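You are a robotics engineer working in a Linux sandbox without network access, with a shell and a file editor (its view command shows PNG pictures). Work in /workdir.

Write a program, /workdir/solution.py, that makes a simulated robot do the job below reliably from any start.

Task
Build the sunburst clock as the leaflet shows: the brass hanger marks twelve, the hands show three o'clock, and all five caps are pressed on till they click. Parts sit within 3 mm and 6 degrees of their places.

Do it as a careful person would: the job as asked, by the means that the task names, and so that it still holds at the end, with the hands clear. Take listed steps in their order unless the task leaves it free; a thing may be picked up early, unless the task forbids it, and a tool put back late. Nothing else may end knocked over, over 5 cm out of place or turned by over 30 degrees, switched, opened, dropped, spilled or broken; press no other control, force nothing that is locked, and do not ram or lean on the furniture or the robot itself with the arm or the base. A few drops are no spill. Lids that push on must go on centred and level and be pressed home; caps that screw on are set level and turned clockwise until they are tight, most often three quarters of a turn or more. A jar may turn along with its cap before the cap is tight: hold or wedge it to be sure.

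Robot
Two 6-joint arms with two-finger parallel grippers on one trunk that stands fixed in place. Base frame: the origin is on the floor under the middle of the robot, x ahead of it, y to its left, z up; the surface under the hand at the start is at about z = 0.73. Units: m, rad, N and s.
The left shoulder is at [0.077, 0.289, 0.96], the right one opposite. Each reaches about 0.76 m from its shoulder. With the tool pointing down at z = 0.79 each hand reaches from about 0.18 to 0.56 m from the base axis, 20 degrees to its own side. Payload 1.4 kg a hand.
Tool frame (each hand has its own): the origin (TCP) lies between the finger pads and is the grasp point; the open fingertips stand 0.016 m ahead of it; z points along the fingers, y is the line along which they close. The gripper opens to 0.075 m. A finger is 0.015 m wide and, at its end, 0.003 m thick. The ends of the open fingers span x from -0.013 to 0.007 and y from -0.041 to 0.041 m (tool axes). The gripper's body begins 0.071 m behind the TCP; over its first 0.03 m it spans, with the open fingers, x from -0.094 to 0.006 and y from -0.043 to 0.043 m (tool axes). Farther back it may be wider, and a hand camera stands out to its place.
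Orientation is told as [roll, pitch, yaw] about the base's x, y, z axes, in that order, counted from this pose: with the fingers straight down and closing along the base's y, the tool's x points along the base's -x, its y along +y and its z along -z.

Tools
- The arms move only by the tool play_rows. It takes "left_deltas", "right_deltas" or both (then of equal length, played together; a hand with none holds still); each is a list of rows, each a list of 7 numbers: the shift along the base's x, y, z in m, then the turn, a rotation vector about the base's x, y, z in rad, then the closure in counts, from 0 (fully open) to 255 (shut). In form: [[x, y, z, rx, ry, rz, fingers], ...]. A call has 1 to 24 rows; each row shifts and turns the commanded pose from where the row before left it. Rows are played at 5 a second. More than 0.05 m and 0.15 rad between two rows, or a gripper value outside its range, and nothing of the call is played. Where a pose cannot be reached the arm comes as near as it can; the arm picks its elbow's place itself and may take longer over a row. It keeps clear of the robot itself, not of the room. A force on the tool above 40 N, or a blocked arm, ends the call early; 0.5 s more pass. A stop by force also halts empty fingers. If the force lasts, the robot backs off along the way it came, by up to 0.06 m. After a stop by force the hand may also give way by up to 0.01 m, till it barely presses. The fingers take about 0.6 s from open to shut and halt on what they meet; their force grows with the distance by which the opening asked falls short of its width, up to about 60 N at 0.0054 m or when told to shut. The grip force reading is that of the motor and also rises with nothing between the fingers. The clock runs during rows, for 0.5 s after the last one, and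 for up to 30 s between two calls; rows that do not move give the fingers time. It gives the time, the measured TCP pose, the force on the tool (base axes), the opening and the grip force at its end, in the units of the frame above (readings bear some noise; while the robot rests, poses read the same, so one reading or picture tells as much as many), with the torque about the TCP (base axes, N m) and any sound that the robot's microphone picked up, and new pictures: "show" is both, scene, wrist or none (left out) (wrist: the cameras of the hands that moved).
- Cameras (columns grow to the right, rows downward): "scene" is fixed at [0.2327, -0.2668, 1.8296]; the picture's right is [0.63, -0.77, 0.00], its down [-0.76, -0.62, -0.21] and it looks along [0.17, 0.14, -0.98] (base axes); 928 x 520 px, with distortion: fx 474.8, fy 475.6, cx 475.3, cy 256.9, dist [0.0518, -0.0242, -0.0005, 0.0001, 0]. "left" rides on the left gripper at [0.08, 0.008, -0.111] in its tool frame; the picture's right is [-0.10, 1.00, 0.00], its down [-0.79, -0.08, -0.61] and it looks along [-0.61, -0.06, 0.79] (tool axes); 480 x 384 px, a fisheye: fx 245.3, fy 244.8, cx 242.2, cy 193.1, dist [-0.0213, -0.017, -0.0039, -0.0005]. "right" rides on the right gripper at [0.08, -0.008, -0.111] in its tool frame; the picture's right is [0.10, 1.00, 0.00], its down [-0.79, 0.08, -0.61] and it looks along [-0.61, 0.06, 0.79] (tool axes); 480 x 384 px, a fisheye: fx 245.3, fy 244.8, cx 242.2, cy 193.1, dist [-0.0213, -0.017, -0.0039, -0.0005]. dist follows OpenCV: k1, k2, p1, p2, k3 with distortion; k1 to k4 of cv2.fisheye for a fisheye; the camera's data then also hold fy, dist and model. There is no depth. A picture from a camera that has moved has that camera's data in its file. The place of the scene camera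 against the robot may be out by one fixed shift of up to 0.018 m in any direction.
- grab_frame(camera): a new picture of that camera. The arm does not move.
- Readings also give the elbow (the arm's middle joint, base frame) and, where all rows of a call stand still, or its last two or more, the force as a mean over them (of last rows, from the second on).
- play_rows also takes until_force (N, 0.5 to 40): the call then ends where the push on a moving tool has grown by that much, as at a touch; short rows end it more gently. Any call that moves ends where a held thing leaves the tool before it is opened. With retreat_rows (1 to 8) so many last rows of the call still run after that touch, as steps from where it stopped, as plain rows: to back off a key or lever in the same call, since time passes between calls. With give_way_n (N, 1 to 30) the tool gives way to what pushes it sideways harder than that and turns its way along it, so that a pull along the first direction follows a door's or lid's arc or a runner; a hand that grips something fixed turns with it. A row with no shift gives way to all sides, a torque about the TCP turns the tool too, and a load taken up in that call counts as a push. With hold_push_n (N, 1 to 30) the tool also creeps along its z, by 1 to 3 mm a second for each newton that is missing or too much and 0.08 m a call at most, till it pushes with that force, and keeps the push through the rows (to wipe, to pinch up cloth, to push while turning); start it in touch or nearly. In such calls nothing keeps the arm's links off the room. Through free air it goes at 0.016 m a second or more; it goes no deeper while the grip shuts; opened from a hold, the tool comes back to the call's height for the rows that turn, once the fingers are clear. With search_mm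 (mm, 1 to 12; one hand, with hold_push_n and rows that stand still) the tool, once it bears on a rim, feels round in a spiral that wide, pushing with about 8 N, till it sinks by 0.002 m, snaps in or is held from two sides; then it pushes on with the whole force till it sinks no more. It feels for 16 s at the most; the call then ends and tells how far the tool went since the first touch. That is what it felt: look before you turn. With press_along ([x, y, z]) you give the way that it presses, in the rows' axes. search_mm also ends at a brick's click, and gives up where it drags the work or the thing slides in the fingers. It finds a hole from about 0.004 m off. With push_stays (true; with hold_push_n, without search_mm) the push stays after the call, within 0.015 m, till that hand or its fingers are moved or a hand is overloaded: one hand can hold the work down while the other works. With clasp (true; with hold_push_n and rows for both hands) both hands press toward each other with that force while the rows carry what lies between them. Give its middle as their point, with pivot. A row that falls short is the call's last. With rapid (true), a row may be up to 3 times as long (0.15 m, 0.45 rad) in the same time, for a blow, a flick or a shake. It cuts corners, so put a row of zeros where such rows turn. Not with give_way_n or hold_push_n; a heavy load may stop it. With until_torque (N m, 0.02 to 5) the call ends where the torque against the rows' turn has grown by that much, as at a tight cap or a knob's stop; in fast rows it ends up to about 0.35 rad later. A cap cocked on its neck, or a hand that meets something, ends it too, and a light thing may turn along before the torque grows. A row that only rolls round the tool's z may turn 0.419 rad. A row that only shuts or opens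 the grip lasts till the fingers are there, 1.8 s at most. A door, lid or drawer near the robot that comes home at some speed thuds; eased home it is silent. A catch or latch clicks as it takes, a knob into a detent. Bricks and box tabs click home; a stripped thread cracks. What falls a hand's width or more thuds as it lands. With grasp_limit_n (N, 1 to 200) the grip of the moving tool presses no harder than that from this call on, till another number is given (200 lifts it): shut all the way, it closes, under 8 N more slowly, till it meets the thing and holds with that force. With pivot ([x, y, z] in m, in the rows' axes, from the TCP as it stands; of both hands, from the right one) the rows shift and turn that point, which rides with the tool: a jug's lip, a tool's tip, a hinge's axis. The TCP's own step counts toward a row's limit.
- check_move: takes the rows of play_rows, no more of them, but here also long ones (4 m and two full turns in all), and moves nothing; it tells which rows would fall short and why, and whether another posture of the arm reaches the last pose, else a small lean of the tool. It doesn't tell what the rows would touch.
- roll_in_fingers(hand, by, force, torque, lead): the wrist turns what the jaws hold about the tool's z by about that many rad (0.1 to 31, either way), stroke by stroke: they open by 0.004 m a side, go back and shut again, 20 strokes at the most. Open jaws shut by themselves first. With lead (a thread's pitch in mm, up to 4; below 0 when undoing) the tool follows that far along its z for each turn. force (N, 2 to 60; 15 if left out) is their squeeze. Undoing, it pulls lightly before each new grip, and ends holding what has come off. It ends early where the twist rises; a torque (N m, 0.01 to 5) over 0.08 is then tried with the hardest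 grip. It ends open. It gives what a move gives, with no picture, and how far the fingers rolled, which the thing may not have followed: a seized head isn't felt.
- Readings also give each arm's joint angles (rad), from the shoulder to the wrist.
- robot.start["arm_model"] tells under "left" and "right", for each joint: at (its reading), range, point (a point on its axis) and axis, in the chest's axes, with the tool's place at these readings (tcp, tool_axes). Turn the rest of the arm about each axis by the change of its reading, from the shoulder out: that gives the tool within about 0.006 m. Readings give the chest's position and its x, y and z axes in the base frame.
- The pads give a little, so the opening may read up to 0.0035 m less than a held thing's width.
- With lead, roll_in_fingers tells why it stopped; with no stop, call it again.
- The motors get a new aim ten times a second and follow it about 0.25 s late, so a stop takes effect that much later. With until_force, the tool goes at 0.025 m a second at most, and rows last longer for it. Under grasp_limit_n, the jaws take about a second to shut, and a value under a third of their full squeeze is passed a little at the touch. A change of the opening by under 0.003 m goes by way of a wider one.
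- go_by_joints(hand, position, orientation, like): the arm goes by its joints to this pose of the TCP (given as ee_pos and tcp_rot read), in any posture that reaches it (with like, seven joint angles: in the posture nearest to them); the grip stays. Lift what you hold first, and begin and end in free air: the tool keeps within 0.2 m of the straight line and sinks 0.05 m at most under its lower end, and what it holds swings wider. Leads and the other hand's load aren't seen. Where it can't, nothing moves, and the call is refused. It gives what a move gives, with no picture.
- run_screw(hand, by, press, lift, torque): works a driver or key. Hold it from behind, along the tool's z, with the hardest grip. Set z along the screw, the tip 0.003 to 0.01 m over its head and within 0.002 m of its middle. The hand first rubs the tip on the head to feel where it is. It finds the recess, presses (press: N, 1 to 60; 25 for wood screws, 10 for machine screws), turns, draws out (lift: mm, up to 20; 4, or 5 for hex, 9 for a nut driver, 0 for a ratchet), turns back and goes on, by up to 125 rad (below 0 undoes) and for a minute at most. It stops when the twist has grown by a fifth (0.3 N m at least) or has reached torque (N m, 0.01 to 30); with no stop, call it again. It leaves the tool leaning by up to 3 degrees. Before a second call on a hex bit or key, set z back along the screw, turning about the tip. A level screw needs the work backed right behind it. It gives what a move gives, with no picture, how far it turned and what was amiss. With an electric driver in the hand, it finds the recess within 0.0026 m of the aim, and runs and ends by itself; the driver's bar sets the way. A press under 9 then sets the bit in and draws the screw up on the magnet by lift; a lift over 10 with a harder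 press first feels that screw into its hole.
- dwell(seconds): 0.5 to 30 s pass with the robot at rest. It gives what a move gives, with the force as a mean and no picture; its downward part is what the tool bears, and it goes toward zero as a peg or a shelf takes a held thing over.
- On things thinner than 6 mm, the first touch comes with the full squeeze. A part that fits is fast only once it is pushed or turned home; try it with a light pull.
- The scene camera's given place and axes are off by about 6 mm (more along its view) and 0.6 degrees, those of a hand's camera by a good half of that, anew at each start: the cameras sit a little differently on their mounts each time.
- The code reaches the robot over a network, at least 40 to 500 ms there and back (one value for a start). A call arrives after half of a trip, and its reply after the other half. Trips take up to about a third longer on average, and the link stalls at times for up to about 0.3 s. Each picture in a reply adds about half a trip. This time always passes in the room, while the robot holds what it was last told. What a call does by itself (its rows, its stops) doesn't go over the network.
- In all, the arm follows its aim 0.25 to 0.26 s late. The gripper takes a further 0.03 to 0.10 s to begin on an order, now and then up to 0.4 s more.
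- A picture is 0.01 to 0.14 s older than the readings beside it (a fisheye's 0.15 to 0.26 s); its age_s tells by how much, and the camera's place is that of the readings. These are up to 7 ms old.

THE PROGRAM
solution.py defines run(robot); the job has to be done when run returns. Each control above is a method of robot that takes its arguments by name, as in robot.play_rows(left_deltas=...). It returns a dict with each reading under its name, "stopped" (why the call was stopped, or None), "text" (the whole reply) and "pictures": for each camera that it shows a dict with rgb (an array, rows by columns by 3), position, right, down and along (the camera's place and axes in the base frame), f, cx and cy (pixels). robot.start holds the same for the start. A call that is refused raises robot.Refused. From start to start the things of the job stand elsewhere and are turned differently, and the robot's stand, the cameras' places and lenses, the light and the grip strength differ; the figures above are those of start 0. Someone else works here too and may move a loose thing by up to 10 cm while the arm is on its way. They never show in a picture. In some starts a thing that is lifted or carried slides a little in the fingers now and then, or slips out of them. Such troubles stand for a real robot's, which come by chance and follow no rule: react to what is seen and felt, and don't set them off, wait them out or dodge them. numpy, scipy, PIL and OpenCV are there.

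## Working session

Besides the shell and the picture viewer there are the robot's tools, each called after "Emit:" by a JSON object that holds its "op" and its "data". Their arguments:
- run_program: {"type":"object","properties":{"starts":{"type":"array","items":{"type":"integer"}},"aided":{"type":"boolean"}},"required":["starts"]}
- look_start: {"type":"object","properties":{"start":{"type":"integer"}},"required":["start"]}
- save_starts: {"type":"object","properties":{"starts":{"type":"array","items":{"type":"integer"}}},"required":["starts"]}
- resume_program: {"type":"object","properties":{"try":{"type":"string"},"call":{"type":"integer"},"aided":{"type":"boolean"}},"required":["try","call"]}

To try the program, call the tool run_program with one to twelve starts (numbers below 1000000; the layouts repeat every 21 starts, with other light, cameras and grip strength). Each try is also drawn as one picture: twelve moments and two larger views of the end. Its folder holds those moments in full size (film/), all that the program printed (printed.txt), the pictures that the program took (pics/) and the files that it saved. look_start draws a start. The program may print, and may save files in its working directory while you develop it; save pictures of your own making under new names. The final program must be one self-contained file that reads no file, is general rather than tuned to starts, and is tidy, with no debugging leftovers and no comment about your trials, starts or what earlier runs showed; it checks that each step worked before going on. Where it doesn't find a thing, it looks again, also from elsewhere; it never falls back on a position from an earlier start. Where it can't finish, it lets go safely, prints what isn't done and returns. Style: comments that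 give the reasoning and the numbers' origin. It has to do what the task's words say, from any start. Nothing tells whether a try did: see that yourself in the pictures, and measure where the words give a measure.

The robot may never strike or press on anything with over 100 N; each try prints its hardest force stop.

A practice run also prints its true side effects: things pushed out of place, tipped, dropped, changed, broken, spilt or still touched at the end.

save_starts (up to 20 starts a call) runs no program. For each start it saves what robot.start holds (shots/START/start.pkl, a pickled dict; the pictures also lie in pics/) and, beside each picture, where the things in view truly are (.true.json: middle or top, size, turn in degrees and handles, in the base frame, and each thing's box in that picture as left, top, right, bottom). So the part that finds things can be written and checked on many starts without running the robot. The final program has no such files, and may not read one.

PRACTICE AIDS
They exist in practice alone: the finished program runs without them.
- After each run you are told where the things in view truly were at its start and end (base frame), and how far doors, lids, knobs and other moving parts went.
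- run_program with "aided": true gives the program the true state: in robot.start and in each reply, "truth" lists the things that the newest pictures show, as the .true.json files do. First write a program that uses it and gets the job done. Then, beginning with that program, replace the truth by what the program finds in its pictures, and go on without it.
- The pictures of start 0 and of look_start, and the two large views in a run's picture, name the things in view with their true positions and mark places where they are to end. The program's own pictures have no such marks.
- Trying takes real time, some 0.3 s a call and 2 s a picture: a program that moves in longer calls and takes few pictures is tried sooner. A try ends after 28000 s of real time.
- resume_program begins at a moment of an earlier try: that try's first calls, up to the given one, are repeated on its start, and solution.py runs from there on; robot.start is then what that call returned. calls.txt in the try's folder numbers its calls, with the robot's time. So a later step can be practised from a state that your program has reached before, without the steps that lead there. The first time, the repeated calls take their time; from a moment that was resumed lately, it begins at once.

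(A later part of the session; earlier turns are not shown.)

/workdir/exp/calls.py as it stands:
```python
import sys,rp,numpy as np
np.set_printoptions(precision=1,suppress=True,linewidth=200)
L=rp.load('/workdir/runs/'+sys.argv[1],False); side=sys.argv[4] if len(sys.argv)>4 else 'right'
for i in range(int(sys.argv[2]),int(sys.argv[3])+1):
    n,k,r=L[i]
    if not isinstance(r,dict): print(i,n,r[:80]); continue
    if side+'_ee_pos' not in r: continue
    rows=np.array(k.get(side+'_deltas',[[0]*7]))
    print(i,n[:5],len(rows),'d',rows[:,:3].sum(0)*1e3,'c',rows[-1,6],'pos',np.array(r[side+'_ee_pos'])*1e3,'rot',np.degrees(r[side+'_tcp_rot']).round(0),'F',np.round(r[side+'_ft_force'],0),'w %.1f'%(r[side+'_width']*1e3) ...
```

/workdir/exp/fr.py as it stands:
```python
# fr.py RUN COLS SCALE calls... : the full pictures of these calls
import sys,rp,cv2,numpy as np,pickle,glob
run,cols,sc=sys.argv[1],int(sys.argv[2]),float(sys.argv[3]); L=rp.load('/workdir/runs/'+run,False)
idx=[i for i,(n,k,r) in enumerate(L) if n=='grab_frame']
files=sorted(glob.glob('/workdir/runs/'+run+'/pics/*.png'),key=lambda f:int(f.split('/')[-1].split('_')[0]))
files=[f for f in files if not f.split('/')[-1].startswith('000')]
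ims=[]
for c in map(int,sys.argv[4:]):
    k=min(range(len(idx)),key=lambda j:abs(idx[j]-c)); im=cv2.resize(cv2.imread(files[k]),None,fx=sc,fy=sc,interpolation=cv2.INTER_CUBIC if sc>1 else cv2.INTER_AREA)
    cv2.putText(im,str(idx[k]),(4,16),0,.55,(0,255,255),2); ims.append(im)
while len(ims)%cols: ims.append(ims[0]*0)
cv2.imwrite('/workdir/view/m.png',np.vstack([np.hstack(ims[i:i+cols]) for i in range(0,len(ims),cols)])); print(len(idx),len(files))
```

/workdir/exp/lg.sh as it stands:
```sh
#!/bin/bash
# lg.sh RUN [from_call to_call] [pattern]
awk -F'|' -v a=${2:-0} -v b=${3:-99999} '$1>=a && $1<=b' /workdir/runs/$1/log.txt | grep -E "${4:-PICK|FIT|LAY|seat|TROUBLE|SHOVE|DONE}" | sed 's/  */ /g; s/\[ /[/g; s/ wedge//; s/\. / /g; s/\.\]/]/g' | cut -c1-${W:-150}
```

```bash
cd /workdir; cat src/80_job.py
```

```text
# ---------------------------------------------------------------- the job

# Places to look from, about each shoulder: azimuth towards the other arm, radius, height over the table, lean, roll, tilt.
SURVEY = {"right": [(22, 0.36, 0.19, 12, 0, 0), (25, 0.40, 0.17, 12, 60, 0), (42, 0.44, 0.17, 15, 80, 0), (40, 0.27, 0.17, 0, 25, 0),
                    (5, 0.24, 0.17, -5, 0, 0), (-30, 0.24, 0.17, -5, 0, 0), (-62, 0.26, 0.17, 0, -25, 0), (-62, 0.45, 0.17, 15, -70, 0),
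                    (-42, 0.49, 0.16, 22, -60, 0), (-20, 0.50, 0.15, 25, -50, 0), (-12, 0.50, 0.15, 25, 50, 0),
                    (8, 0.50, 0.15, 25, 60, 0), (25, 0.44, 0.13, 10, -50, 15)],
          "left": [(40, 0.38, 0.19, 15, 0, 0), (50, 0.42, 0.17, 15, 45, 0), (52, 0.46, 0.15, 20, -30, -12), (30, 0.50, 0.15, 25, -50, 0),
                   (18, 0.50, 0.15, 25, 55, 0), (-5, 0.47, 0.17, 20, 55, 0), (-5, 0.27, 0.17, 0, 0, 0), (30, 0.24, 0.17, -5, 0, 0)]}
PARKED = (-35, 0.28, 0.2, 0, 0, 0)
# A wedge that slides between fingers told to shut is shot away. Stopped at this share of its width, they move it 2 cm at most.
WEDGE_CLOSURE = 0.77

# A part's place on the clock; `pin` is how far its pin or the arbor reaches above its underside there.
Goal = namedtuple("Goal", "name pose pin")


def leaflet_steps(clock):
    """The kinds in the leaflet's order, each with its places."""
    def on_pins(hours, seat, top):
        return [Goal(f"at {hour or 12}", clock @ hour_frame(hour) @ shift(PIN_CIRCLE, 0, seat), top - seat) for hour in hours]

    def on_arbor(hour, seat):
        return [Goal("on the arbor", clock @ hour_frame(hour) @ shift(z=seat * MM), ARBOR_TOP - seat * MM)]

    return [(PADAUK, on_pins((0, 3, 6, 9), FLOOR, TALL_PIN)), (MAPLE, on_pins((1, 4, 7, 10), FLOOR, SHORT_PIN)),
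            (WALNUT, on_pins((2, 5, 8, 11), FLOOR, SHORT_PIN)), (CAP, on_pins((0, 3, 6, 9), DIAL, TALL_PIN)),
            (ROSETTE, on_arbor(0, 35.3)), (HOUR_HAND, on_arbor(3, 45.2)), (MINUTE_HAND, on_arbor(0, 54.2)), (CAP, on_arbor(0, 63.5))]


def is_over(part, goal):
    """A picture tells a place to some 3 mm. A wedge's turn on its pin is set right by its neighbours; a hand's is not."""
    step = difference(part.pose, goal.pose)
    return norm(step[:2]) < 4.5 * MM and (part.kind.is_round or abs(step[5]) < (4 if part.kind in HANDS else 9) * DEG)


def perched_on(seat):
    """Beside its hole a short pin holds a wedge up, with its point on the floor."""
    return seat @ shift(z=SHORT_PIN - FLOOR) @ ry(-np.arcsin((SHORT_PIN - FLOOR) / (PIN_CIRCLE - WEDGE_TIP)))


def about_shoulder(arm, azimuth, radius, height, lean, roll, tilt):
    inward = DEG if arm.side == "right" else -DEG
    return shift(*arm.chain.root[:2]) @ rz(azimuth * inward) @ shift(radius, 0, TABLE + height) \
        @ ry(-lean * DEG) @ rx(tilt * inward) @ rz(roll * inward) @ DOWN


class Load:
    """A part in the fingers: its pose in the tool's frame as it was gripped, and as it was last seen."""

    def __init__(self, part, in_hand, width, fine):
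        self.part, self.kind, self.width, self.fine = part, part.kind, width, fine
        self.gripped = self.in_hand = in_hand

    def tool_for(self, pose):
        return pose @ inverse(self.in_hand)


Plan = namedtuple("Plan", "cost part arm grasp width opening fine direct risk")


class Builder:
    """Surveys the table and then fits part after part. The right arm fits, since the base stands before it;
    a part that it can't take in a grasp that suits the clock is first laid out afresh by either arm."""

    def __init__(self, robot):
        self.arms = [Arm(robot, "right"), Arm(robot, "left")]
        self.fitter, self.active = self.arms[0], None
        self.world = self.load = None
        self.tables = {kind: grasp_table(kind) for upright in KINDS for kind in upright.postures}
        self.last_place, self.chance = np.zeros(3), np.random.default_rng(0)

    # ------------------------------------------------------------ looking

    def survey(self):
        """Calibrates each arm on the board and the base, and maps the table from the same pictures."""
        board, views = None, []
        for arm in self.arms:
            arm.regain_command()
        for arm, other in (self.arms, self.arms[::-1]):
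            other.follow(np.linspace(other.q, other.joints(about_shoulder(other, *PARKED)), 30), speed=0.2)
            own = []
            for place in SURVEY[arm.side]:
                arm.follow(np.linspace(arm.q, arm.chain.joints(about_shoulder(arm, *place)), 30), speed=0.2)
                own.append(arm.photograph())
            calibration = arm.calibration
            calibration.learn_mount(own)
            board = rough_calibration(calibration, own, board)
            self.world = self.world or World(board)
            for _ in range(2):
                calibration.covariance = calibration.basis @ calibration.basis.T
                fits = [calibration.learn(view, self.world.landmarks, board, [(self.world.landmarks, board)]) for view in own]
            trace("calibrated", arm.side, calibration.errors[3:9] / DEG, np.array([fit.support if fit else 0 for fit in fits]))  #DBG
            arm.white = self.world.white(own)
            for view in own:
                view.white = arm.white
            views += own
            self.active = arm
        self.world.learn_surroundings(views)
        self.world.search(views, 0.35)

    def look(self, arm, resting_at=None):
        """Takes a picture, places the arm by the board and the base in it, and measures how the load sits in the fingers."""
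        view, world, load = arm.photograph(), self.world, self.load
        held = [(load.kind.shape, arm.pose @ load.in_hand)] if load else []
        scene = view, world.landmarks, world.board, world.blockers(arm.pose[:3, 3]) + world.blockers(world.board[:3, 3]) + held
        fit = arm.calibration.learn(*scene) or arm.calibration.learn(*scene)
        before = arm.pose  #DBG
        arm.correction = view.pose @ inverse(arm.calibration.tool(view.q) @ arm.calibration.mount)
        trace("    look", fit and round(fit.support, 2), fit and fit.count, difference(arm.correction @ before, before) * SC)  #DBG
        known = len(world.parts)
        world.forget_moved(view, held)
        if resting_at is not None:
            load.gripped = inverse(arm.pose) @ shift(z=resting_at - (arm.pose @ load.gripped)[2, 3]) @ arm.pose @ load.gripped
        if load:
            self.measure_load(arm, view)
        elif len(world.parts) < known:
            world.search([view], 0.55)
        return view

    def measure_load(self, arm, view):
        load, tool = self.load, arm.pose
        axes = np.kron(np.eye(2), tool[:3, :3])

        def fit_from(in_hand, scale, height=np.inf):
            # The pads fix a part across their faces far better than along them.
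            prior = axes @ spread(np.array([1.5, 0.7, 1]) * MM * scale, np.array([1.2, 2.5, 1.5]) * DEG * scale) @ axes.T
            prior -= np.outer(prior[2], prior[2]) / (prior[2, 2] + height ** 2)
            return fit_edges(view, load.kind.shape, tool @ in_hand, prior, self.world.blockers(tool[:3, 3]))

        # A part's size in the picture tells its distance to 2 mm only; its height is known better from where it lay.
        fits = [fit_from(load.gripped, 1, 0.1 * MM)]
        # A cap mirrors what lies under it: its edges are faint, and they don't tell its tilt.
        if fits[0].support < (0.35 if load.kind.upright is CAP else 0.6):
            # The part has slid, or turned until its sides lie on the pads.
            upward = inverse(load.gripped)[:3, :3].T[:, 2]
            starts = [load.in_hand, load.gripped]
            starts += [TIP @ nudge(np.eye(4), np.r_[0, 0, 0, upward * turn * DEG]) @ inverse(TIP) @ load.gripped
                       for turn in (-24, -12, 12, 24) if not load.kind.is_round and load.kind.upright is not CAP]
            fits += [fit_from(start, 2) for start in starts]
        # A freer fit gains up to 0.1 from shadows alone, and more by hiding edges behind other parts.
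        fit = max(fits, key=lambda fit: fit.support * min((fit.count + 1) / (fits[0].count + 1), 1) + 0.11 * (fit is fits[0]))
        trace("    load", fits[0].support, fit.support, fit.count, difference(inverse(tool) @ fit.pose, load.gripped) * SC)  #DBG
        snap(view, "load", [(load.kind.shape, fit.pose, ()), (self.world.landmarks, self.world.board, self.world.blockers(tool[:3, 3]) + [(load.kind.shape, fit.pose)])], fit.pose[:3, 3])  #DBG
        if fit.support > 0.35:
            load.in_hand = inverse(tool) @ fit.pose
            if fit is not fits[0]:
                load.gripped = load.in_hand

    def find(self, kind, most=None):
        """Looks for a missing part from so many places at the most, first from where its last place is best seen."""
        # Chance varies the places, so that a second search sees things in another light.
        places = [(arm, about_shoulder(arm, *place + self.chance.uniform(-1, 1, 6) * (5, 0, 0.015, 0, 12, 0)))
                  for arm in self.arms for place in SURVEY[arm.side]]

        def remoteness(item):
            camera = item[1] @ item[0].calibration.mount
            return norm(hit_level(camera[:3, 3], camera[:3, 2] - 0.4 * camera[:3, 1], BOARD_TOP) - self.last_place)

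        places.sort(key=remoteness)
        views, missing = [], self.world.missing(kind)
        for arm, place in (places[:3] + sorted(places[3:], key=lambda item: item[0] is not places[2][0]))[:most]:
            self.travel(arm, place)
            views.append(self.look(arm))
            self.world.search(views[-1:], 0.55)
            if self.world.missing(kind) < missing:
                return
        self.world.search(views, 0.35, everywhere=most is None)

    def find_again(self, kind, view):
        """A part has slipped or has been moved; unknown, it could get in the way."""
        missing = self.world.missing(kind)
        self.world.search([view], 0.55)
        if self.world.missing(kind) == missing > 0:
            self.find(kind, 3)

    def loose(self, kind):
        return [part for part in self.world.parts if part.kind.upright is kind and not part.fitted]

    # ------------------------------------------------------------ going from place to place

    def travel(self, arm, target):
        """Up, across and down, no higher than needed: a part that slips then has no long way to fall."""
        if self.active is not arm:
            self.park(self.active)
            self.active, arm.command = arm, None  # a stop of one arm also resets the other's command
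        arm.regain_command()
        arm.forget_place()
        obstacles, start = Obstacles(self.world.heights()), arm.pose
        carried = apply(self.load.in_hand, self.load.kind.tops[::4] * (1, 1, 0)) if self.load else TIP[None, :3, 3]
        for z in TABLE + np.arange(0.03, 0.25, 0.008):
            ends = np.array([arm.raised(start, z), arm.raised(target, z)])
            even = np.linspace(*arm.joints(ends), 60)
            poses = arm.calibration.tool(even)
            swing = arm.joints(shift(z=np.linspace(*ends[:, 2, 3], 60) - poses[:, 2, 3]) @ poses)
            swing += np.maximum(even[:, 2].min() - swing[:, 2:3], 0) * DRAW_IN
            poses = arm.calibration.tool(swing)
            points = apply(poses, carried)
            spare = (points[..., 2] - obstacles.far[cells(points)]).min() - (7 * MM if self.load else 0)
            # In motion the arm may hang 1 cm below its path, and a load may droop in the fingers.
            if min(obstacles.room(poses, arm.width, obstacles.far).min(), spare) > 0.011:
                break
        paths = [arm.line(start, ends[0]), swing, arm.line(ends[1], target)]
        arm.follow(*[path for path in paths if abs(path[-1] - path[0]).max() > 0.003], speed=0.13 if self.load else 0.18)
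        # The soft arm comes to rest within about a centimetre.
        if norm(arm.miss(arm.calibration.tool(paths[-1][-1]))) > 25 * MM:
            arm.command = None
            raise Trouble(f"the {arm.side} arm didn't arrive")

    def park(self, arm):
        self.travel(arm, about_shoulder(arm, *PARKED))

    def rise(self, arm, by):
        arm.move(arm.raised(arm.pose, arm.pose[2, 3] + by))

    # ------------------------------------------------------------ choosing

    def near(self, part):
        return [arm for arm in self.arms if norm(part.middle[:2] - arm.chain.root[:2]) < 0.8]

    def fit_costs(self, kind, goals, in_hand, width, obstacles):
        """For each way of holding a part, the costs of its goals, and of each pose that looks the same there.
        A wedge may be let go up to 9 mm above its seat, and an inlay comes in from at least 8 mm further out."""
        places = [shift(x * MM, 0, 9 * MM * (kind in WEDGES)) for x in ((0, 8) if kind in INLAYS else (0,))]
        return np.stack([np.max([place_costs(self.fitter, turned(kind, goal.pose) @ place, in_hand, width, obstacles, goal.pin + 6 * MM, 1.5)
                                 for place in places], 0) for goal in goals], 1)

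    def grasp_values(self, kind, goals):
        """What remains to be paid after each grasp of a kind, if the part goes on at once."""
        table = self.tables[kind]
        values = np.where(table.fine, 0.0, np.inf)
        if kind is kind.upright and goals:
            obstacles = Obstacles(self.world.heights([part for part in self.world.parts if not part.fitted]))
            values[table.fine] = self.fit_costs(kind, goals, inverse(table.pose[table.fine]), table.width[table.fine], obstacles).min((1, 2))
        return values

    def plan(self, part, goals, without=()):
        """The cheapest way to take a part: straight to a goal, or to lay it out afresh, which costs 4 more.
        The cost of the picking alone is its risk."""
        table, obstacles = self.tables[part.kind], Obstacles(self.world.heights([part, *without]))
        values, plans = self.grasp_values(part.kind, goals), []
        upright = part.kind is part.kind.upright
        for arm in self.near(part):
            costs, openings = pick_costs(arm, turned(part.kind, part.pose), table, obstacles)
            grasps = turned(part.kind, np.eye(4)) @ table.pose[:, None]
            for other, grasp in part.tried:
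                step = difference(grasps, grasp)
                costs += (other is arm) * (0.25 + 1.25 * np.exp(-norm(step[..., 3:]) / 0.25))
            onward = values + (0 if upright else 4) if goals and (arm is self.fitter or not upright) else np.inf + values
            aside = (4 if upright else 8) + 3 * part.moves
            total = costs + np.minimum(onward, aside)[:, None] + 0.7 * (arm is not self.active)
            n, k = np.unravel_index(total.argmin(), total.shape)
            plans.append(Plan(total[n, k], part, arm, grasps[n, k], table.width[n], openings[n, k], table.fine[n],
                              upright and onward[n] < aside, costs[n, k]))
        return min(plans, key=lambda plan: plan.cost, default=Plan(np.inf, part, *[None] * 6, np.inf))
< truncated lines 258-447 >
...lder) - norm(apply(frames[n], np.r_[kind.middle, 0])[:2] - shoulder)
                # After a shove that failed, chance has a say, so that another one is tried.
                gain = min(risk, 15) - after + 40 * nearer - 0.15 * n - 2 * len(part.tried) * self.chance.random()
                if after < min(risk, 15) - 1 or np.isinf(risk) and nearer > 2 * MM:
                    options.append((gain, frames[:n + 1], contact, direction))
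        for gain, frames, contact, direction in sorted(options, key=lambda option: -option[0]):
            # Behind a far edge the leaning fingers come to rest on that edge, and hook it.
            for (behind, resting), arm in product(np.array([(11, 2.5), (6, 5)]) * MM, self.near(part)):
                tips = apply(frames, np.r_[contact - behind * direction, 0][None])[:, 0]
                tips[:, 2] = max(part.pose[2, 3], self.world.ground[cells(tips)].max() - MM) + max(kind.height - 11 * MM, 0)
                tools, costs = touch_poses(arm, tips[0])
                paths = shift(*(tips - tips[0]).T)[:, None] @ tools
                ends = shift(z=resting) @ paths[np.linspace(0, len(tips) - 1, len(tips) // 4 + 2).astype(int)]
                costs = costs + (effort(arm, ends, 10 * MM) + np.where(obstacles.room(ends, 0.0) > 0, 0, np.inf)).max(0)
                if np.isfinite(costs.min()):
                    trace("SHOVE", kind.name, part.middle * 1e3, arm.side, "risk", risk, "gain", gain, difference(frames[-1], frames[0])[[0, 1, 5]] * SC[[0, 1, 5]], behind * 1e3, "lean", 180 - slope(tools[costs.argmin()]) / DEG, costs.min())  #DBG
                    self.push_along(arm, part, paths[:, costs.argmin()], frames[-1] @ inverse(frames[0]))
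                    return True
        return False

    def push_along(self, arm, part, path, motion):
        before = part.pose
        part.tried.append((arm, inverse(part.pose) @ path[0]))
        arm.open(0)
        self.travel(arm, shift(z=19 * MM) @ path[0])
        if not self.confirm(arm, part):
            return
        path, before = shift(*(part.pose - before)[:2, 3]) @ path, part.pose
        arm.settle(shift(z=15 * MM) @ path[0], 2 * MM, 4 * MM, 2)
        if norm(arm.miss(path[0])[:2]) > 6 * MM or arm.miss(path[0])[2] < -30 * MM:
            raise Trouble(f"the fingers didn't get behind the {part.kind.name}")
        arm.follow(arm.line(arm.pose, path[0]), arm.joints(path), speed=0.035)
        # Where the fingers bear on the part or the table, friction holds the soft arm back.
        for pull in (1.5, 3):
            behind = arm.miss(path[-1]) * (1, 1, 0)
            trace("   behind", arm.miss(path[-1]) * 1e3)  #DBG
            if norm(behind) > 7 * MM:
                arm.move(path[-1], 0.035, pull * unit(behind))
        # The fingers back away, so as not to take the part along as they rise.
        arm.move(arm.raised(shift(*4 * MM * unit(path[-2, :3, 3] - path[-1, :3, 3])) @ arm.pose, arm.pose[2, 3] + 25 * MM))
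        part.pose = motion @ part.pose
        arm.open(50 * MM)
        self.confirm(arm, part)
        if part in self.world.parts and norm(part.pose[:2, 3] - before[:2, 3]) + 0.03 * abs(heading(inverse(before) @ part.pose)) > 0.012:
            part.tried = []

    # ------------------------------------------------------------ fitting

    def offset(self, pose):
        """The load's shift and turn from a pose, in that pose's axes."""
        return difference(inverse(pose) @ self.fitter.pose @ self.load.in_hand, np.eye(4))

    def hover(self, pose):
        """Brings the load to a pose by eye; a hole is only 0.55 mm wider than its pin all round."""
        for _ in range(3):
            self.fitter.settle(self.load.tool_for(pose), 0.5 * MM, 0.9 * MM)
            self.look(self.fitter)
            if norm(self.offset(pose)[:2]) < 0.7 * MM:
                break
        trace("   hover", self.offset(pose) * SC)  #DBG

    def fit(self, goals):
        """Sets the load on its pin and lets go. False if it is held in a way that suits no goal, or won't go on."""
        arm, load, world = self.fitter, self.load, self.world
        costs = self.fit_costs(load.kind, goals, load.in_hand[None], load.width, Obstacles(world.heights()))[0]
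        costs += 0.15 * norm(difference(np.array([load.tool_for(turned(load.kind, goal.pose)) for goal in goals]), arm.pose)[..., 3:])
        if np.isinf(costs.min()):
            return False
        g, k = np.unravel_index(costs.argmin(), costs.shape)
        seat, pin = turned(load.kind, goals[g].pose)[k], goals[g].pin
        trace("FIT", load.kind.name, goals[g].name, costs.min())  #DBG
        self.last_place = seat[:3, 3]
        if not (self.drop_in if load.kind in INLAYS else self.thread)(seat, pin):
            self.rise(arm, 20 * MM)
            load.part.moves -= 1
            load.part.doubted = True
            return False
        is_home = self.touches_dial() if load.kind in INLAYS else arm.snapped
        part = self.release(arm, load.kind, seat)
        part.is_home = is_home
        if not is_home:
            self.confirm(arm, part)
        return True

    def is_down(self, part, goal):
        """A cap is heard to go home. The dark gaps round an inlaid wedge make it seem higher than it is, so it is felt."""
        arm = self.fitter
        if part.kind in INLAYS and not part.is_home:
            tools, costs = touch_poses(arm, apply(goal.pose, np.array([-7 * MM, 0, WEDGE_THICK + 14 * MM])))
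            room = Obstacles(self.world.heights([part])).room(shift(z=-12 * MM) @ tools, 0.0)
            costs += effort(arm, tools, -19 * MM) + 0.3 * norm(difference(tools, arm.pose)[:, 3:]) + 10 * (room < 0)
            arm.open(0)
            self.travel(arm, tools[costs.argmin()])
            self.look(arm)
            arm.settle(tools[costs.argmin()], 2 * MM, 5 * MM, 2)
            part.is_home = self.touches_dial()
            self.rise(arm, 20 * MM)
            if not part.is_home and part.pose[2, 3] < goal.pose[2, 3] + 3 * MM:
                part.pose = perched_on(goal.pose)
        return part.is_home if part.kind in (*INLAYS, CAP) else abs(part.pose[2, 3] - goal.pose[2, 3]) < 3 * MM

    def touches_dial(self):
        """Lowers the shut fingertips. True if they stop at the dial's height; a wedge on top of its pin is 5 mm higher."""
        arm, dial = self.fitter, self.world.clock[2, 3] + DIAL
        arm.open(0)
        arm.move(shift(z=dial - 6 * MM - lowest_point(arm.pose, 0.0)) @ arm.pose, 0.03)
        trace("   felt", (lowest_point(arm.pose, 0.0) - dial) * 1e3)  #DBG
        is_level = abs(lowest_point(arm.pose, 0.0) - dial) < 2.6 * MM
        self.rise(arm, 8 * MM)
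        return is_level

    def thread(self, seat, pin):
        """Tries the load on its pin, at the place seen and then round it, and takes it down to its seat."""
        arm, load = self.fitter, self.load
        # A picture leaves open how deep a cap sits in the fingers, and so where its hole is. Its rim is set on the pin first.
        first = shift(*4 * MM * (load.kind is CAP) * load.tool_for(seat)[:3, 1]) @ seat
        self.travel(arm, load.tool_for(first @ shift(z=pin + 7 * MM)))
        self.look(arm)
        if load.kind is CAP:
            arm.settle(load.tool_for(first @ shift(z=pin + 4 * MM)), 1.2 * MM, 2 * MM, 2)
            # The depth is known to 2 mm; a cap that sinks further has slid onto the pin.
            if (self.lower(first, pin) > 2.2 * MM or arm.snapped) and self.press_home():
                return True
            self.back_off(seat, pin, 0.0)
        for n, aside in enumerate(np.vstack([np.zeros((4, 2)), circle(0.9 * MM, 4), circle(1.6 * MM, 5)])):
            aim = seat @ shift(*aside)
            self.hover(aim @ shift(z=pin + 2.3 * MM))
            sunk = self.lower(aim, pin)
            # A cap goes only 2.5 mm onto its pin before it has to be pressed; lest that go unnoticed, every fourth try is pressed.
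            if load.kind is CAP and (sunk > 1.2 * MM or arm.snapped or n % 4 == 2) and self.press_home():
                return True
            if load.kind is not CAP and sunk > 3.3 * MM:
                arm.move(load.tool_for(aim), 0.04)
                trace("   down", self.offset(seat) * SC)  #DBG
                return True
            self.back_off(seat, pin, sunk)
        return False

    def lower(self, aim, pin):
        """Sets the load down with about 2 N, and tells how far below the pin's top it has got."""
        self.fitter.step(self.load.tool_for(aim @ shift(z=pin - 6 * MM)), in_free_air=False)
        trace("   try sunk", (pin - self.offset(aim)[2]) * 1e3, self.offset(aim) * SC, self.fitter.reply["right_ft_force"])  #DBG
        return pin - self.offset(aim)[2]

    def back_off(self, seat, pin, sunk):
        """Lifts the load off the pin. If it stood on top, that tells how deep it sits in the fingers."""
        if sunk < 1.2 * MM:
            self.look(self.fitter, resting_at=seat[2, 3] + pin)
        self.fitter.step(shift(z=max(sunk, 0) + 3.5 * MM) @ self.fitter.pose, in_free_air=False)

    def press_home(self):
        """A cap snaps on at 8 to 15 N. From about 25 N on the wrist folds, and the board may slide."""
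        arm, start = self.fitter, self.fitter.pose
        for force in (10, 15, 20):
            if not arm.snapped:
                arm.move(start, force=(0, 0, -force))
                trace("   pressed", force, arm.miss(start) * 1e3, arm.reply["right_ft_force"], arm.snapped)  #DBG
        # The cap may have slid up in the fingers, and a light pull would take it off again.
        arm.move(start, force=(0, 0, -4 * arm.snapped))
        return arm.snapped

    def drop_in(self, seat, pin):
        """The fingers would meet the neighbours before a wedge is on its short pin. So it is let go just above the pin
        and nudged to and fro between the open fingers; if they then shut on nothing, it has dropped into place."""
        arm, load = self.fitter, self.load
        beside = sum(np.sign(apply(inverse(seat), part.middle)[1]) for part in self.world.parts
                     if part.fitted and norm(part.pose[:3, 3] - seat[:3, 3]) < 0.05)
        clear = self.world.clock[2, 3] + DIAL + 1.5 * MM

        def above_neighbours(pose):
            return shift(z=max(0, clear - lowest_point(load.tool_for(pose), load.width))) @ pose

        # It comes down 15 mm further out, where the gap is 4 mm wider on each side, and slides in over the rim and the pin.
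        # Half of that has to do where the elbow would be too straight for fine moves.
        entries = seat @ shift(np.arange(15, 6, -1) * MM, -1.5 * MM * beside)
        entry = entries[np.argmax(np.minimum(arm.joints(load.tool_for(shift(z=WEDGE_THICK) @ entries))[:, 2], 0.5))]
        over_pin = above_neighbours(seat @ shift(z=pin + 1.5 * MM))
        low = shift(z=over_pin[2, 3] - seat[2, 3] + 1.5 * MM) @ entry
        self.travel(arm, load.tool_for(shift(z=WEDGE_THICK + 6 * MM) @ entry))
        self.look(arm)
        arm.settle(load.tool_for(shift(z=WEDGE_THICK + 3 * MM) @ entry), 1.5 * MM, 2.5 * MM, 2)
        arm.move(load.tool_for(low), 0.03)
        arm.settle(load.tool_for(low), 3 * MM, 1.2 * MM, 2)
        trace("   slot", self.offset(low) * SC, self.offset(seat)[2] * 1e3)  #DBG
        if self.offset(seat)[2] > WEDGE_THICK - MM:
            return False
        arm.move(load.tool_for(shift(z=MM) @ over_pin), 0.02)
        self.look(arm)
        perched = perched_on(seat)
        for outward in np.array([0, 0, -0.8, 0.8, 0, -1.4, 1.4]) * MM:
            self.hover(shift(*outward * seat[:3, 0]) @ over_pin)
            arm.open(arm.width + 4.5 * MM)
            cage = shift(z=clear - lowest_point(arm.pose, arm.width)) @ arm.pose
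            for across in np.array([1, -1, 0]) * (-beside or 1):
                arm.move(shift(*3.5 * MM * across * seat[:3, 1]) @ cage, 0.015)
                trace("      cage", (inverse(seat) @ arm.pose - inverse(seat) @ cage)[:3, 3] * 1e3)  #DBG
            arm.settle(cage, 2 * MM, 0.9 * MM, 2)
            arm.grip(15, WEDGE_CLOSURE * load.width)
            trace("   drop", outward * 1e3, "width", arm.width * 1e3, arm.miss(cage) * 1e3)  #DBG
            if not arm.holds(load.width):
                self.rise(arm, 8 * MM)
                return True
            across = load.in_hand[1, 3]
            load.gripped = load.in_hand = inverse(arm.pose) @ shift(*outward * seat[:3, 0]) @ perched
            load.gripped[1, 3] = across
            self.look(arm)
            trace("   perched", self.offset(seat) * SC)  #DBG
            over_pin = above_neighbours(shift(z=1.5 * MM) @ perched)
        return False

    # ------------------------------------------------------------ all of it

    def recover(self):
        """After trouble: puts down what is still held, gets clear and looks round."""
        arm, load = self.active, self.load
        arm.regain_command()
        if load and arm.holds(load.width) and not arm.snapped:
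            with suppress(Trouble):
                self.rise(arm, 20 * MM)
            with suppress(Trouble):
                self.lay_out(arm, [])
        if self.load and arm.holds(load.width):
            corners = apply(arm.pose @ load.in_hand, load.kind.tops * (1, 1, 0))
            with suppress(Trouble):
                arm.move(shift(z=-(corners[:, 2] - self.world.heights()[cells(corners)]).min().clip(0)) @ arm.pose)
                self.release(arm, load.kind, arm.pose @ load.in_hand)
        lost, self.load = self.load, None
        with suppress(Trouble):
            arm.open(max(arm.width + 10 * MM, 30 * MM))
        if lost:
            self.last_place = arm.pose[:3, 3]
            self.world.former.append(Part(lost.kind, arm.pose @ lost.in_hand))
        with suppress(Trouble):
            self.rise(arm, 35 * MM)
        with suppress(Trouble):
            arm.regain_command()
            view = self.look(arm)
            if lost:
                self.find_again(lost.kind.upright, view)

    def build(self):
        self.survey()
        steps = leaflet_steps(self.world.clock)
        self.world.seats = [(kind, goal.pose) for kind, goals in steps for goal in goals if kind is not CAP]
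        self.world.seats += [(kind, perched_on(seat)) for kind, seat in self.world.seats if kind in INLAYS]
        for kind, goals in steps:
            for _ in range(10 * len(goals) + 20):
                if not goals:
                    break
                try:
                    self.advance(kind, goals)
                except Trouble as trouble:
                    print(str(trouble)[:90])
                    trace("TROUBLE", trouble)  #DBG
                    self.recover()
            if goals:
                break
        with suppress(Trouble):
            self.park(self.active)
        for kind, goals in steps:
            for goal in goals:
                print("Not done:", kind.name, goal.name)


def run(robot):
    Builder(robot).build()
```

```bash
cd /workdir; sed -n 256,450p src/80_job.py
```

```text
                              upright and onward[n] < aside, costs[n, k]))
        return min(plans, key=lambda plan: plan.cost, default=Plan(np.inf, part, *[None] * 6, np.inf))

    def advance(self, kind, goals):
        """One move towards fitting a part of a kind; a goal that is reached leaves the list."""
        if not self.loose(kind):
            self.find(kind)
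        if not self.loose(kind):
            raise Trouble(f"no loose {kind.name} is to be seen")
        for part, (n, goal) in product(self.loose(kind), enumerate(goals)):
            if is_over(part, goal) and self.is_down(part, goal):
                trace("DONE", kind.name, goal.name, difference(part.pose, goal.pose) * SC)  #DBG
                part.fitted, part.pose = True, shift(*goal.pose[:3, 3]) @ rz(heading(part.pose))
                return goals.pop(n)
        # A part that has gone astray on the clock comes first, and one that was seen poorly comes last.
        astray = [part for part in self.loose(kind) if self.world.on_base(part)]
        plan = min((self.plan(part, goals) for part in astray or self.loose(kind)),
                   key=lambda plan: min(plan.cost, 30) + 6 * max(0, 0.5 - plan.part.quality))
        if plan.risk > 6 and self.set_free(plan):
            return
        if np.isinf(plan.cost):
            self.last_place = plan.part.middle
            self.world.forget(plan.part)
            self.find(kind, 3)
            raise Trouble(f"the {kind.name} is out of reach")
        if self.pick(plan) and not (plan.direct and self.fit(goals)):
            self.lay_out(plan.arm, goals)
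            plan.part.tried = [(plan.arm, plan.grasp)] * bool(plan.direct)

    def set_free(self, plan):
        """A part that no safe grasp fits is either hemmed in by a neighbour, which is moved, or is shoved to a better place."""
        part = plan.part
        for other in self.world.parts:
            if other is not part and not other.fitted and other.kind not in HANDS and other.moves < 2 \
                    and norm(other.middle - part.middle) < 0.17 and self.plan(part, [], [other]).risk < 5:
                clearing = self.plan(other, [])
                if clearing.risk < 5:
                    if self.pick(clearing):
                        self.lay_out(clearing.arm, [], part)
                    return True
        is_delicate = part.kind in HANDS or self.world.on_base(part)
        return (not is_delicate or np.isinf(plan.risk)) and self.shove(part, plan.risk)

    # ------------------------------------------------------------ handling

    def confirm(self, arm, part):
        """Looks at a part from just above it. True if it lies about as it was thought to."""
        world, known = self.world, list(self.world.parts)
        view = self.look(arm)
        seen = world.relocate(part, view)
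        step = difference(seen.pose, part.pose)
        trace("   seen", seen.kind.name, seen.quality, step * SC)  #DBG
        snap(view, "seen", [(seen.kind.shape, seen.pose, ())], part.middle)  #DBG
        self.last_place = part.middle
        # On bare ground a part that isn't there scores about 0.2; the base is full of edges.
        least = 0.38 if world.on_base(part) else 0.3
        if seen.quality < least or part not in world.parts or world.clash(seen, part):
            world.forget(part)
            if not any(other.kind is part.kind and other not in known for other in world.parts):
                self.find_again(part.kind.upright, view)
            return False
        same = seen.kind is part.kind and norm(seen.middle - part.middle) < 12 * MM and norm(step[3:]) < 10 * DEG
        part.kind, part.pose, part.quality = seen.kind, seen.pose, seen.quality
        return same

    def pick(self, plan):
        arm, part = plan.arm, plan.part
        trace("PICK", part.kind.name, part.middle * 1e3, arm.side, "cost", plan.cost, "risk", plan.risk, "direct" * int(plan.direct), "fine" * int(plan.fine), "lean", 180 - slope(plan.grasp) / DEG, "turn", wrap(np.arctan2(plan.grasp[0, 1], plan.grasp[1, 1]), np.pi) / DEG, "z", lowest_point(plan.grasp, plan.width) * 1e3, "w", plan.width * 1e3, plan.opening * 1e3)  #DBG
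        part.tried.append((arm, plan.grasp))
        above = part.kind.height + 8 * MM - (plan.grasp @ TIP)[2, 3]
        if arm.width > plan.opening:
            arm.open(plan.opening)
        self.travel(arm, part.pose @ shift(z=above) @ plan.grasp)
        arm.open(plan.opening)
        if not self.confirm(arm, part):
            return False
        target, grounded = part.pose @ plan.grasp, is_grounded(plan.grasp, plan.width)
        if arm.chain.margin(arm.joints(target)) < 0.005 \
                or Obstacles(self.world.heights([part])).room(target, plan.opening) < -(4 if grounded else 2) * MM:
            trace("   no longer fits")  #DBG
            return False
        arm.settle(part.pose @ shift(z=above - 5 * MM) @ plan.grasp, 1.5 * MM, 10 * MM, 2)
        if grounded:
            # Commanded 6 mm into the ground, the soft arm rests on it with about 2 N.
            for deeper in (6 * MM, 12 * MM):
                arm.move(part.pose @ shift(z=-deeper) @ plan.grasp, 0.04)
                trace("      miss", arm.miss(target) * 1e3)  #DBG
                if arm.miss(target)[2] > -MM:
                    break
        else:
            arm.move(target, 0.04)
            arm.settle(target, 1.5 * MM, 1.2 * MM)
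        if norm(arm.miss(target)[:2]) > 6 * MM or not -3 * MM < arm.miss(target)[2] < 7 * MM:
            raise Trouble(f"the fingers didn't get down beside the {part.kind.name}")
        arm.grip(40 if part.kind is CAP else 20, WEDGE_CLOSURE * plan.width * (part.kind in WEDGES))
        arm.snapped = False
        in_hand = inverse(arm.pose) @ part.pose
        in_hand[1, 3] = inverse(plan.grasp)[1, 3]
        trace("   gripped", arm.width * 1e3, arm.miss(target) * 1e3)  #DBG
        if part.kind in HANDS:
            self.world.block_bonus[part.kind] = -0.15
        if not arm.holds(plan.width):
            raise Trouble(f"the fingers missed the {part.kind.name}")
        # A cap is 14.6 mm across and 11.8 mm high, and the pads give by about 0.6 mm.
        if part.kind in (CAP, UPTURNED_CAP) and arm.width < 12.5 * MM:
            part.kind, part.pose = LYING_CAP, shift(*part.pose[:3, 3]) @ rz(np.arctan2(arm.pose[1, 1], arm.pose[0, 1]))
            raise Trouble("the cap lies on its side")
        if part.kind in HANDS:
            paint(self.world.fixed, prism(circle(13 * MM, 12), -BLOCK, 0), part.pose)
        self.world.forget(part)
        self.load = Load(part, in_hand, plan.width, plan.fine)
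        self.rise(arm, 18 * MM)
        self.look(arm)
        if not arm.holds(plan.width):
            raise Trouble(f"the {part.kind.name} was left behind")
        return True

    def release(self, arm, kind, pose):
        """Lets go of the load, which is then taken to lie at a pose."""
        part, width = self.load.part, max(self.load.width, arm.width + 2 * MM)
        arm.move(arm.pose)
        arm.open(width + 8 * MM)
        part.kind, part.pose, part.is_home, part.tried, self.load = kind, pose, arm.snapped, [], None
        self.world.parts.append(part)
        self.rise(arm, 28 * MM)
        return part

    def lay_out(self, arm, goals, clear_of=None):
        """Puts the load down on a free, level spot from which the next grasp is easy; a cap is turned towards upright."""
        load, world = self.load, self.world
        kind, rest, result = load.kind, np.eye(4), np.eye(4)
        if load.fine and kind is not kind.upright:
            # Tipped by over 70 degrees a cap falls the rest of a quarter turn by itself.
            rest = tipped(load.in_hand)
            corners = apply(rest, kind.corners)
            rest = shift(*-corners[:, :2].mean(0), -corners[:, 2].min()) @ rest
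            crown = rest[:3, :3] @ kind.crown
            kind, result = CAP if crown[2] > 0.7 else LYING_CAP, rz(np.arctan2(crown[1], crown[0]))
        # If the part has rolled in the fingers, one of them may reach below it.
        rest = shift(z=max(0, 2 * MM - lowest_point(load.tool_for(rest), load.width + 8 * MM))) @ rest
        heights = world.heights()
        uneven = (heights > world.ground) | ~world.in_play | world.unexplained | (world.base_distance < 0.13) | (abs(world.board_depth) < CELL)
        room = cv2.distanceTransform((~uneven).astype(np.uint8), cv2.DIST_L2, 3) * CELL
        spots = np.dstack([MAP, world.ground])[::10, ::10][room[::10, ::10] > 0.02]
        spots = spots[np.all([abs(norm(spots[:, :2] - one.chain.root[:2]) - 0.42) < 0.16 for one in (arm, self.fitter)], 0)]
        frames = shift(*spots.T)[:, None] @ rz(np.arange(0, 360, 30) * DEG)
        lying = frames @ result @ shift(*-kind.middle)
        spare = room[cells(apply(lying, kind.tops[::6]))].min(-1)
        costs = np.where(spare > 5 * MM, 0.02 / (spare + 1e-6), np.inf) + 2 * norm(spots - arm.pose[:3, 3])[:, None] \
            + 0.5 * (spots[:, 2:] < BOARD_TOP)
        if clear_of:
            costs += 5 * (norm(spots - clear_of.middle) < 0.22)[:, None]
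        poses, obstacles, ok = frames @ rest @ shift(*-load.kind.middle), Obstacles(heights), np.isfinite(costs)
        costs[ok] += place_costs(arm, poses[ok], load.in_hand[None], load.width, obstacles, 20 * MM, 0.3)[0]
        table, values = self.tables[kind], self.grasp_values(kind, goals)
        onward, ok = np.full(costs.shape, 10.0), np.isfinite(costs)
        useful = np.isfinite(values)
        picks = place_costs(self.fitter, lying[ok], inverse(table.pose[useful]), table.width[useful] + 6 * MM, obstacles, 15 * MM, 1.5)
        onward[ok] = (picks + (table.cost + values)[useful, None]).min(0, initial=10)
        costs += onward.min(1, keepdims=True) if kind.is_round else onward
        if not np.isfinite(costs.min(initial=np.inf)):
            raise Trouble(f"there is no room to put down the {kind.name}")
        best = np.unravel_index(costs.argmin(), costs.shape)
        trace("LAY", kind.name, spots[best[0]] * 1e3, "cost", costs[best], "onward", onward[best], "spare", spare[best] * 1e3)  #DBG
        self.travel(arm, load.tool_for(shift(z=20 * MM) @ poses[best]))
        self.look(arm)
        arm.move(load.tool_for(poses[best]), 0.04)
        arm.settle(load.tool_for(poses[best]), 5 * MM, 1.5 * MM, 2)
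        lying = shift(*-arm.miss(load.tool_for(poses[best]))[:2]) @ lying[best]
        part = self.release(arm, kind, lying)
        part.moves += kind is load.kind
        self.last_place = part.middle

    def shove(self, part, risk):
        """Slides or turns a part with the shut fingertips, to where it is safer to grip, or else nearer. False if nothing helps."""
        kind, heights = part.kind, self.world.heights([part])
        obstacles, level = Obstacles(heights), shift(*part.pose[:2, 3]) @ rz(heading(part.pose))
        underside = apply(inverse(level) @ part.pose, kind.tops[::3] * (1, 1, 0))

        shoulder = min((arm.chain.root[:2] for arm in self.arms), key=lambda root: norm(part.middle[:2] - root))
        short = shift(*4 * MM * unit(part.middle[:2] - shoulder))  # a shove may end so much further out than planned
        options = []
        for contact, direction, poses in shoves(kind):
            frames = level @ poses
            points = apply(frames, underside)
            # It may slide on over a step that it already rests on, but not up a new one.
            free = (heights[cells(points)] < np.maximum(points[..., 2], heights[cells(points[0])].max()) + MM).all(1)
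            last = np.cumprod(free).sum() - 1
            for n in range(last, 2, -4):
                pose = (resting_poses(kind, short @ frames[n], heights) or [frames[n]])[0]
                after = min(pick_costs(arm, turned(kind, pose), self.tables[kind], obstacles)[0].min(initial=15) for arm in self.near(part))
                nearer = norm(part.middle[:2] - shoulder) - norm(apply(frames[n], np.r_[kind.middle, 0])[:2] - shoulder)
                # After a shove that failed, chance has a say, so that another one is tried.
                gain = min(risk, 15) - after + 40 * nearer - 0.15 * n - 2 * len(part.tried) * self.chance.random()
                if after < min(risk, 15) - 1 or np.isinf(risk) and nearer > 2 * MM:
```

```bash
cd /workdir; W=150 exp/lg.sh 025_start226 579 661 "."
```

```text
579|1149 look 0.6 44 [-1.9 1 -0.7 0.2 0.3 0.1]
579|1149 load 0.7 0.7 87 [-1.7 -0.1 -0.1 -0.1 0.6 0.7]
579|1149 FIT walnut at 5 0.75
582|1158 look 0.56 226 [0.6 -0 0.2 0.2 -0.1 0.1]
582|1158 load 0.7 0.7 87 [-1.8 -0.1 -0.1 -0.2 -0.3 0.6]
582|1158 miss [1 0.6 -1.5]
583|1161 miss [0.4 -1 0.8]
583|1161 slot [-0.2 -1.1 -0.8 -0 0.1 -0 ] 9.33
585|1163 look 0.57 224 [-0 0.1 0 0.1 0 -0.1]
585|1163 load 0.65 0.65 87 [-1.8 -0.1 -0.2 -0.3 -0.7 0.7]
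585|1163 miss [7.2 1.5 -0.7]
586|1166 miss [-0.6 -0.5 -0.6]
587|1168 miss [-0.9 -0.6 -0.6]
588|1171 miss [-0.6 -0.5 -0.6]
589|1173 miss [-0.7 -0.2 -0.7]
590|1173 look 0.54 264 [0.6 0.2 -0.2 0.2 -0.1 0.1]
590|1173 load 0.63 0.63 87 [-1.6 -0.1 -0.1 -0 0.1 0.8]
590|1173 miss [-1.2 -0.4 -0.3]
591|1176 miss [-1.2 -0.3 -0.3]
592|1178 miss [-1.4 -0.4 -0.1]
593|1180 miss [-1.1 -0.3 -0.3]
594|1183 miss [-0.5 -0.2 -0 ]
595|1183 look 0.53 263 [1.1 0.4 -0.1 0.2 -0.3 -0 ]
595|1183 load 0.62 0.62 87 [-1.5 -0.1 -0.1 -0 0.1 0.8]
595|1183 miss [-1 -0.4 -0.2]
596|1186 miss [-1 -0.4 -0.2]
597|1188 miss [-0.9 -0.2 -0.2]
598|1190 miss [1.4 0.3 -0.9]
599|1193 miss [0.7 -0.1 -0.4]
600|1193 look 0.55 255 [0.4 0.1 -0.1 0.1 -0.2 -0.1]
600|1193 load 0.61 0.61 87 [-1.9 -0.1 -0.1 -0.1 -0.6 0.9]
600|1193 hover [1.1 -0.5 0.4 0.1 0.2 -0.2]
602|1196 cage [0.9 1.8 0.4]
603|1198 cage [0.4 -2 0.3]
604|1199 cage [1.1 -1.3 -0.1]
604|1199 miss [1.6 -0.6 0 ]
606|1204 drop 0.0 width 35.5 [1.4 0.3 -0.1]
607|1204 look 0.52 255 [0.4 -0.7 -0 0 -0.1 -0 ]
607|1204 load 0.57 0.75 81 [-0.1 -0.4 2.4 0.4 -5.6 0.8]
607|1204 perched [0.6 0 3 0.4 0.8 -0.7]
607|1204 miss [1.6 0.8 3.8]
608|1207 miss [3.3 1.2 2.3]
609|1209 miss [1 0.5 1.8]
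610|1212 miss [1.7 0.5 1.9]
611|1214 miss [2.8 0.8 1.3]
612|1214 look 0.53 247 [0.9 0 -0.6 0.2 -0.2 -0.2]
612|1214 load 0.72 0.72 81 [-0.6 -1.4 -0.1 -0.4 -3.8 0.2]
612|1214 miss [1.7 1.3 1.8]
613|1216 miss [2.4 0.4 1.4]
614|1219 miss [0.2 0.1 0.6]
615|1219 look 0.55 250 [1.1 -0.1 -1.1 0.2 -0.3 -0 ]
615|1219 load 0.73 0.73 79 [0.7 -1.6 0.2 -0.9 -6.8 0.8]
615|1219 miss [1.4 1.6 1 ]
616|1221 miss [1.7 0.2 1.5]
617|1224 miss [0.5 0 -0 ]
618|1226 miss [0.1 -0.1 0.2]
619|1226 look 0.62 236 [1.1 -0.2 -1.6 0.2 -0.3 0.1]
619|1226 load 0.61 0.61 76 [2.2 -2.2 0.7 -0.9 -8 1.5]
619|1226 hover [1.4 0.6 -1 -0.1 1.1 -0.5]
621|1229 cage [0.3 3.2 -0.4]
622|1231 cage [1.7 -2.2 -0.2]
623|1233 cage [2.4 -0.5 -0.5]
623|1233 miss [2.4 0.8 0.5]
624|1235 miss [-0 -0.1 -0 ]
626|1238 drop 0.0 width 34.8 [0.8 0.1 0.2]
627|1238 look 0.6 229 [0.7 -0.1 -1.3 0.2 -0.2 -0.1]
627|1238 load 0.73 0.73 74 [0.8 -0.6 0.2 -0.2 -2.8 0.3]
627|1238 perched [1.2 0.6 5.5 -0.3 -2.1 -0.4]
627|1238 miss [1.8 1.8 1.1]
628|1241 miss [3 1.1 0.9]
629|1243 miss [-0.1 0.2 0.1]
630|1243 look 0.61 232 [1.1 -0.2 -1.1 0.1 -0.2 -0 ]
630|1243 load 0.61 0.61 73 [2.8 -0.5 1 -0.3 -4.3 0.9]
630|1243 miss [1.5 1.6 -0.3]
631|1246 miss [2 1 0.1]
632|1248 miss [-2.1 -0.4 -0.2]
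633|1251 miss [0.6 0.4 0.2]
634|1253 miss [0.6 0.5 0.1]
635|1253 look 0.59 232 [0.6 -0.1 -1.3 0.1 -0 0 ]
635|1253 load 0.5 0.86 72 [3.9 -1 0.7 -1.1 -8.6 0.9]
635|1253 miss [2.1 1.9 -1 ]
636|1256 miss [2.9 1.1 -1.1]
637|1258 miss [1.9 0.8 -1.4]
638|1260 miss [2 0.8 -1.3]
639|1263 miss [2.3 1 -1 ]
640|1263 look 0.59 219 [0.9 -0.1 -0.5 0.1 -0.1 0 ]
640|1263 load 0.79 0.79 57 [-0.6 -0.5 -0.2 -0.6 -2.2 0.3]
640|1263 hover [1.8 0.3 1.6 -0.6 1.6 -0.4]
642|1266 cage [0.7 2.7 0.4]
643|1268 cage [-0.1 -2.4 1 ]
644|1269 cage [0.2 -0.4 0.2]
644|1269 miss [0.4 -0.2 -0.2]
646|1272 drop -0.8 width 33.8 [0.1 -0.3 -0.4]
649|1279 felt 10.11
654|1286 look 0.58 255 [0.2 -0.2 -1.2 0.1 -0.1 -0 ]
654|1286 seen walnut 0.86 [0.7 0.2 5.7 -1.5 2.6 -0.5]
657|1293 look 0.56 258 [0.2 -0.7 0.2 0.1 -0.2 -0.2]
657|1293 miss [1.3 0.8 1.4]
658|1296 felt 1.15
660|1300 DONE walnut at 5 [0.7 0.2 5.7 -1.5 2.6 -0.5]
660|1300 PICK walnut [439.2 241 736.1] left cost 6.42 risk 1.72 lean 0.0 turn -10.0 z 1.5 w 33.84 40.84
```

```bash
cd /workdir/exp; export OMP_NUM_THREADS=1; python3 calls.py 025_start226 644 662; python3 fr.py 025_start226 3 1.3 640 654 657 690 734 1084; cd ..; grep -n "FLOOR\|DIAL\|SHORT_PIN\|RIM" src/35_models.py src/30_shapes.py src/10_geometry.py
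```

```text
644 play_ 2 d [ -0.2 -11.7  -6.9] c 126.0 pos [ 397.9 -220.   792.3] rot [-0. 27. 32.] F [-7. -1.  1.] w 38.5  
645 play_ 1 d [1.  3.  3.6] c 126.0 pos [ 398.  -219.6  792.4] rot [-0. 27. 32.] F [-3.  0.  0.] w 38.5  
646 play_ 2 d [0. 0. 0.] c 142.0 pos [ 398.  -219.5  792.5] rot [-0. 27. 32.] F [5. 2. 1.] w 33.8  
647 play_ 4 d [ 3.4  2.4 16.4] c 142.0 pos [ 399.2 -218.5  800.2] rot [-0. 27. 32.] F [ 1. -0. -3.] w 33.8  
648 play_ 1 d [0. 0. 0.] c 255.0 pos [ 400.  -218.   803.8] rot [-0. 26. 32.] F [-1. -1. -2.] w 0.0  
649 play_ 7 d [ -5.3  -1.8 -32.3] c 255.0 pos [ 400.4 -217.9  800.2] rot [-0. 26. 32.] F [3. 0. 9.] w 0.0  
650 play_ 4 d [ 7.6  2.7 40.3] c 255.0 pos [ 401.9 -217.6  808.7] rot [-1. 26. 32.] F [ 4.  1. -2.] w 0.0  
651 play_ 2 d [-1.7 -0.9 -8.3] c 255.0 pos [ 402.9 -216.9  807. ] rot [-1. 26. 32.] F [-0. -0.  1.] w 0.0  
652 play_ 1 d [0. 0. 0.] c 82.0 pos [ 403.  -217.3  807. ] rot [-1. 26. 32.] F [-0.  0.  1.] w 50.5  
653 play_ 6 d [ 3.8  1.4 35.2] c 82.0 pos [ 404.  -217.5  834.7] rot [-1. 26. 32.] F [ 5.  2. -2.] w 50.5  
655 play_ 1 d [0. 0. 0.] c 255.0 pos [ 404.5 -217.1  837.9] rot [-1. 25. 32.] F [-7. -2. -0.] w 0.0  
656 play_ 10 d [-13.6 -12.2 -46.6] c 255.0 pos [ 395.4 -227.9  800.5] rot [ 1. -0. 41.] F [-2. -0.  1.] w 0.0  
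658 play_ 7 d [ -2.   -0.4 -19.6] c 255.0 pos [ 394.2 -228.1  789.2] rot [ 1.  0. 41.] F [ 0. -0.  7.] w 0.0  
659 play_ 4 d [ 7.5  2.3 28.1] c 255.0 pos [ 392.6 -228.   797.3] rot [ 1.  0. 41.] F [-1. -0. -3.] w 0.0  
660 play_ 5 d [-1.9 -0.4 19.7] c 255.0 pos [ 392.  -227.9  816.8] rot [ 1.  0. 41.] F [-0.  0. -3.] w 0.0  
661 play_ 1 d [0. 0. 0.] c 0 pos [ 392.3 -227.8  817. ] rot [ 1.  0. 41.] F [-0.  0. -3.] w 0.0  
662 play_ 16 d [-103.4 -241.4  111.8] c 255.0 pos [ 291.6 -467.6  931.5] rot [  1.   0. -37.] F [ 4. -3. -0.] w 0.0  
259 259
src/35_models.py:10:BASE_RADIUS, RIM_RADIUS = 111.7 * MM, 101.1 * MM  # the rim's outer and inner side
src/35_models.py:11:FLOOR, RIM_TOP, SHORT_PIN, TALL_PIN, ARBOR_TOP = np.array([22.0, 26.8, 27.3, 40.3, 68.4]) * MM
src/35_models.py:12:DIAL = 35.6 * MM  # where a finger meets the top of a wedge that is in its place
src/35_models.py:47:    rings = Shape(rings.edges, [np.vstack([at_height(circle(BASE_RADIUS, 24), z) for z in (0, FLOOR - 2 * MM)])])
src/35_models.py:52:    pins = [lathe([(2.5, FLOOR / MM), (2.5, (SHORT_PIN if hour % 3 else TALL_PIN) / MM)], 10, 4 * MM, solid=False)
```

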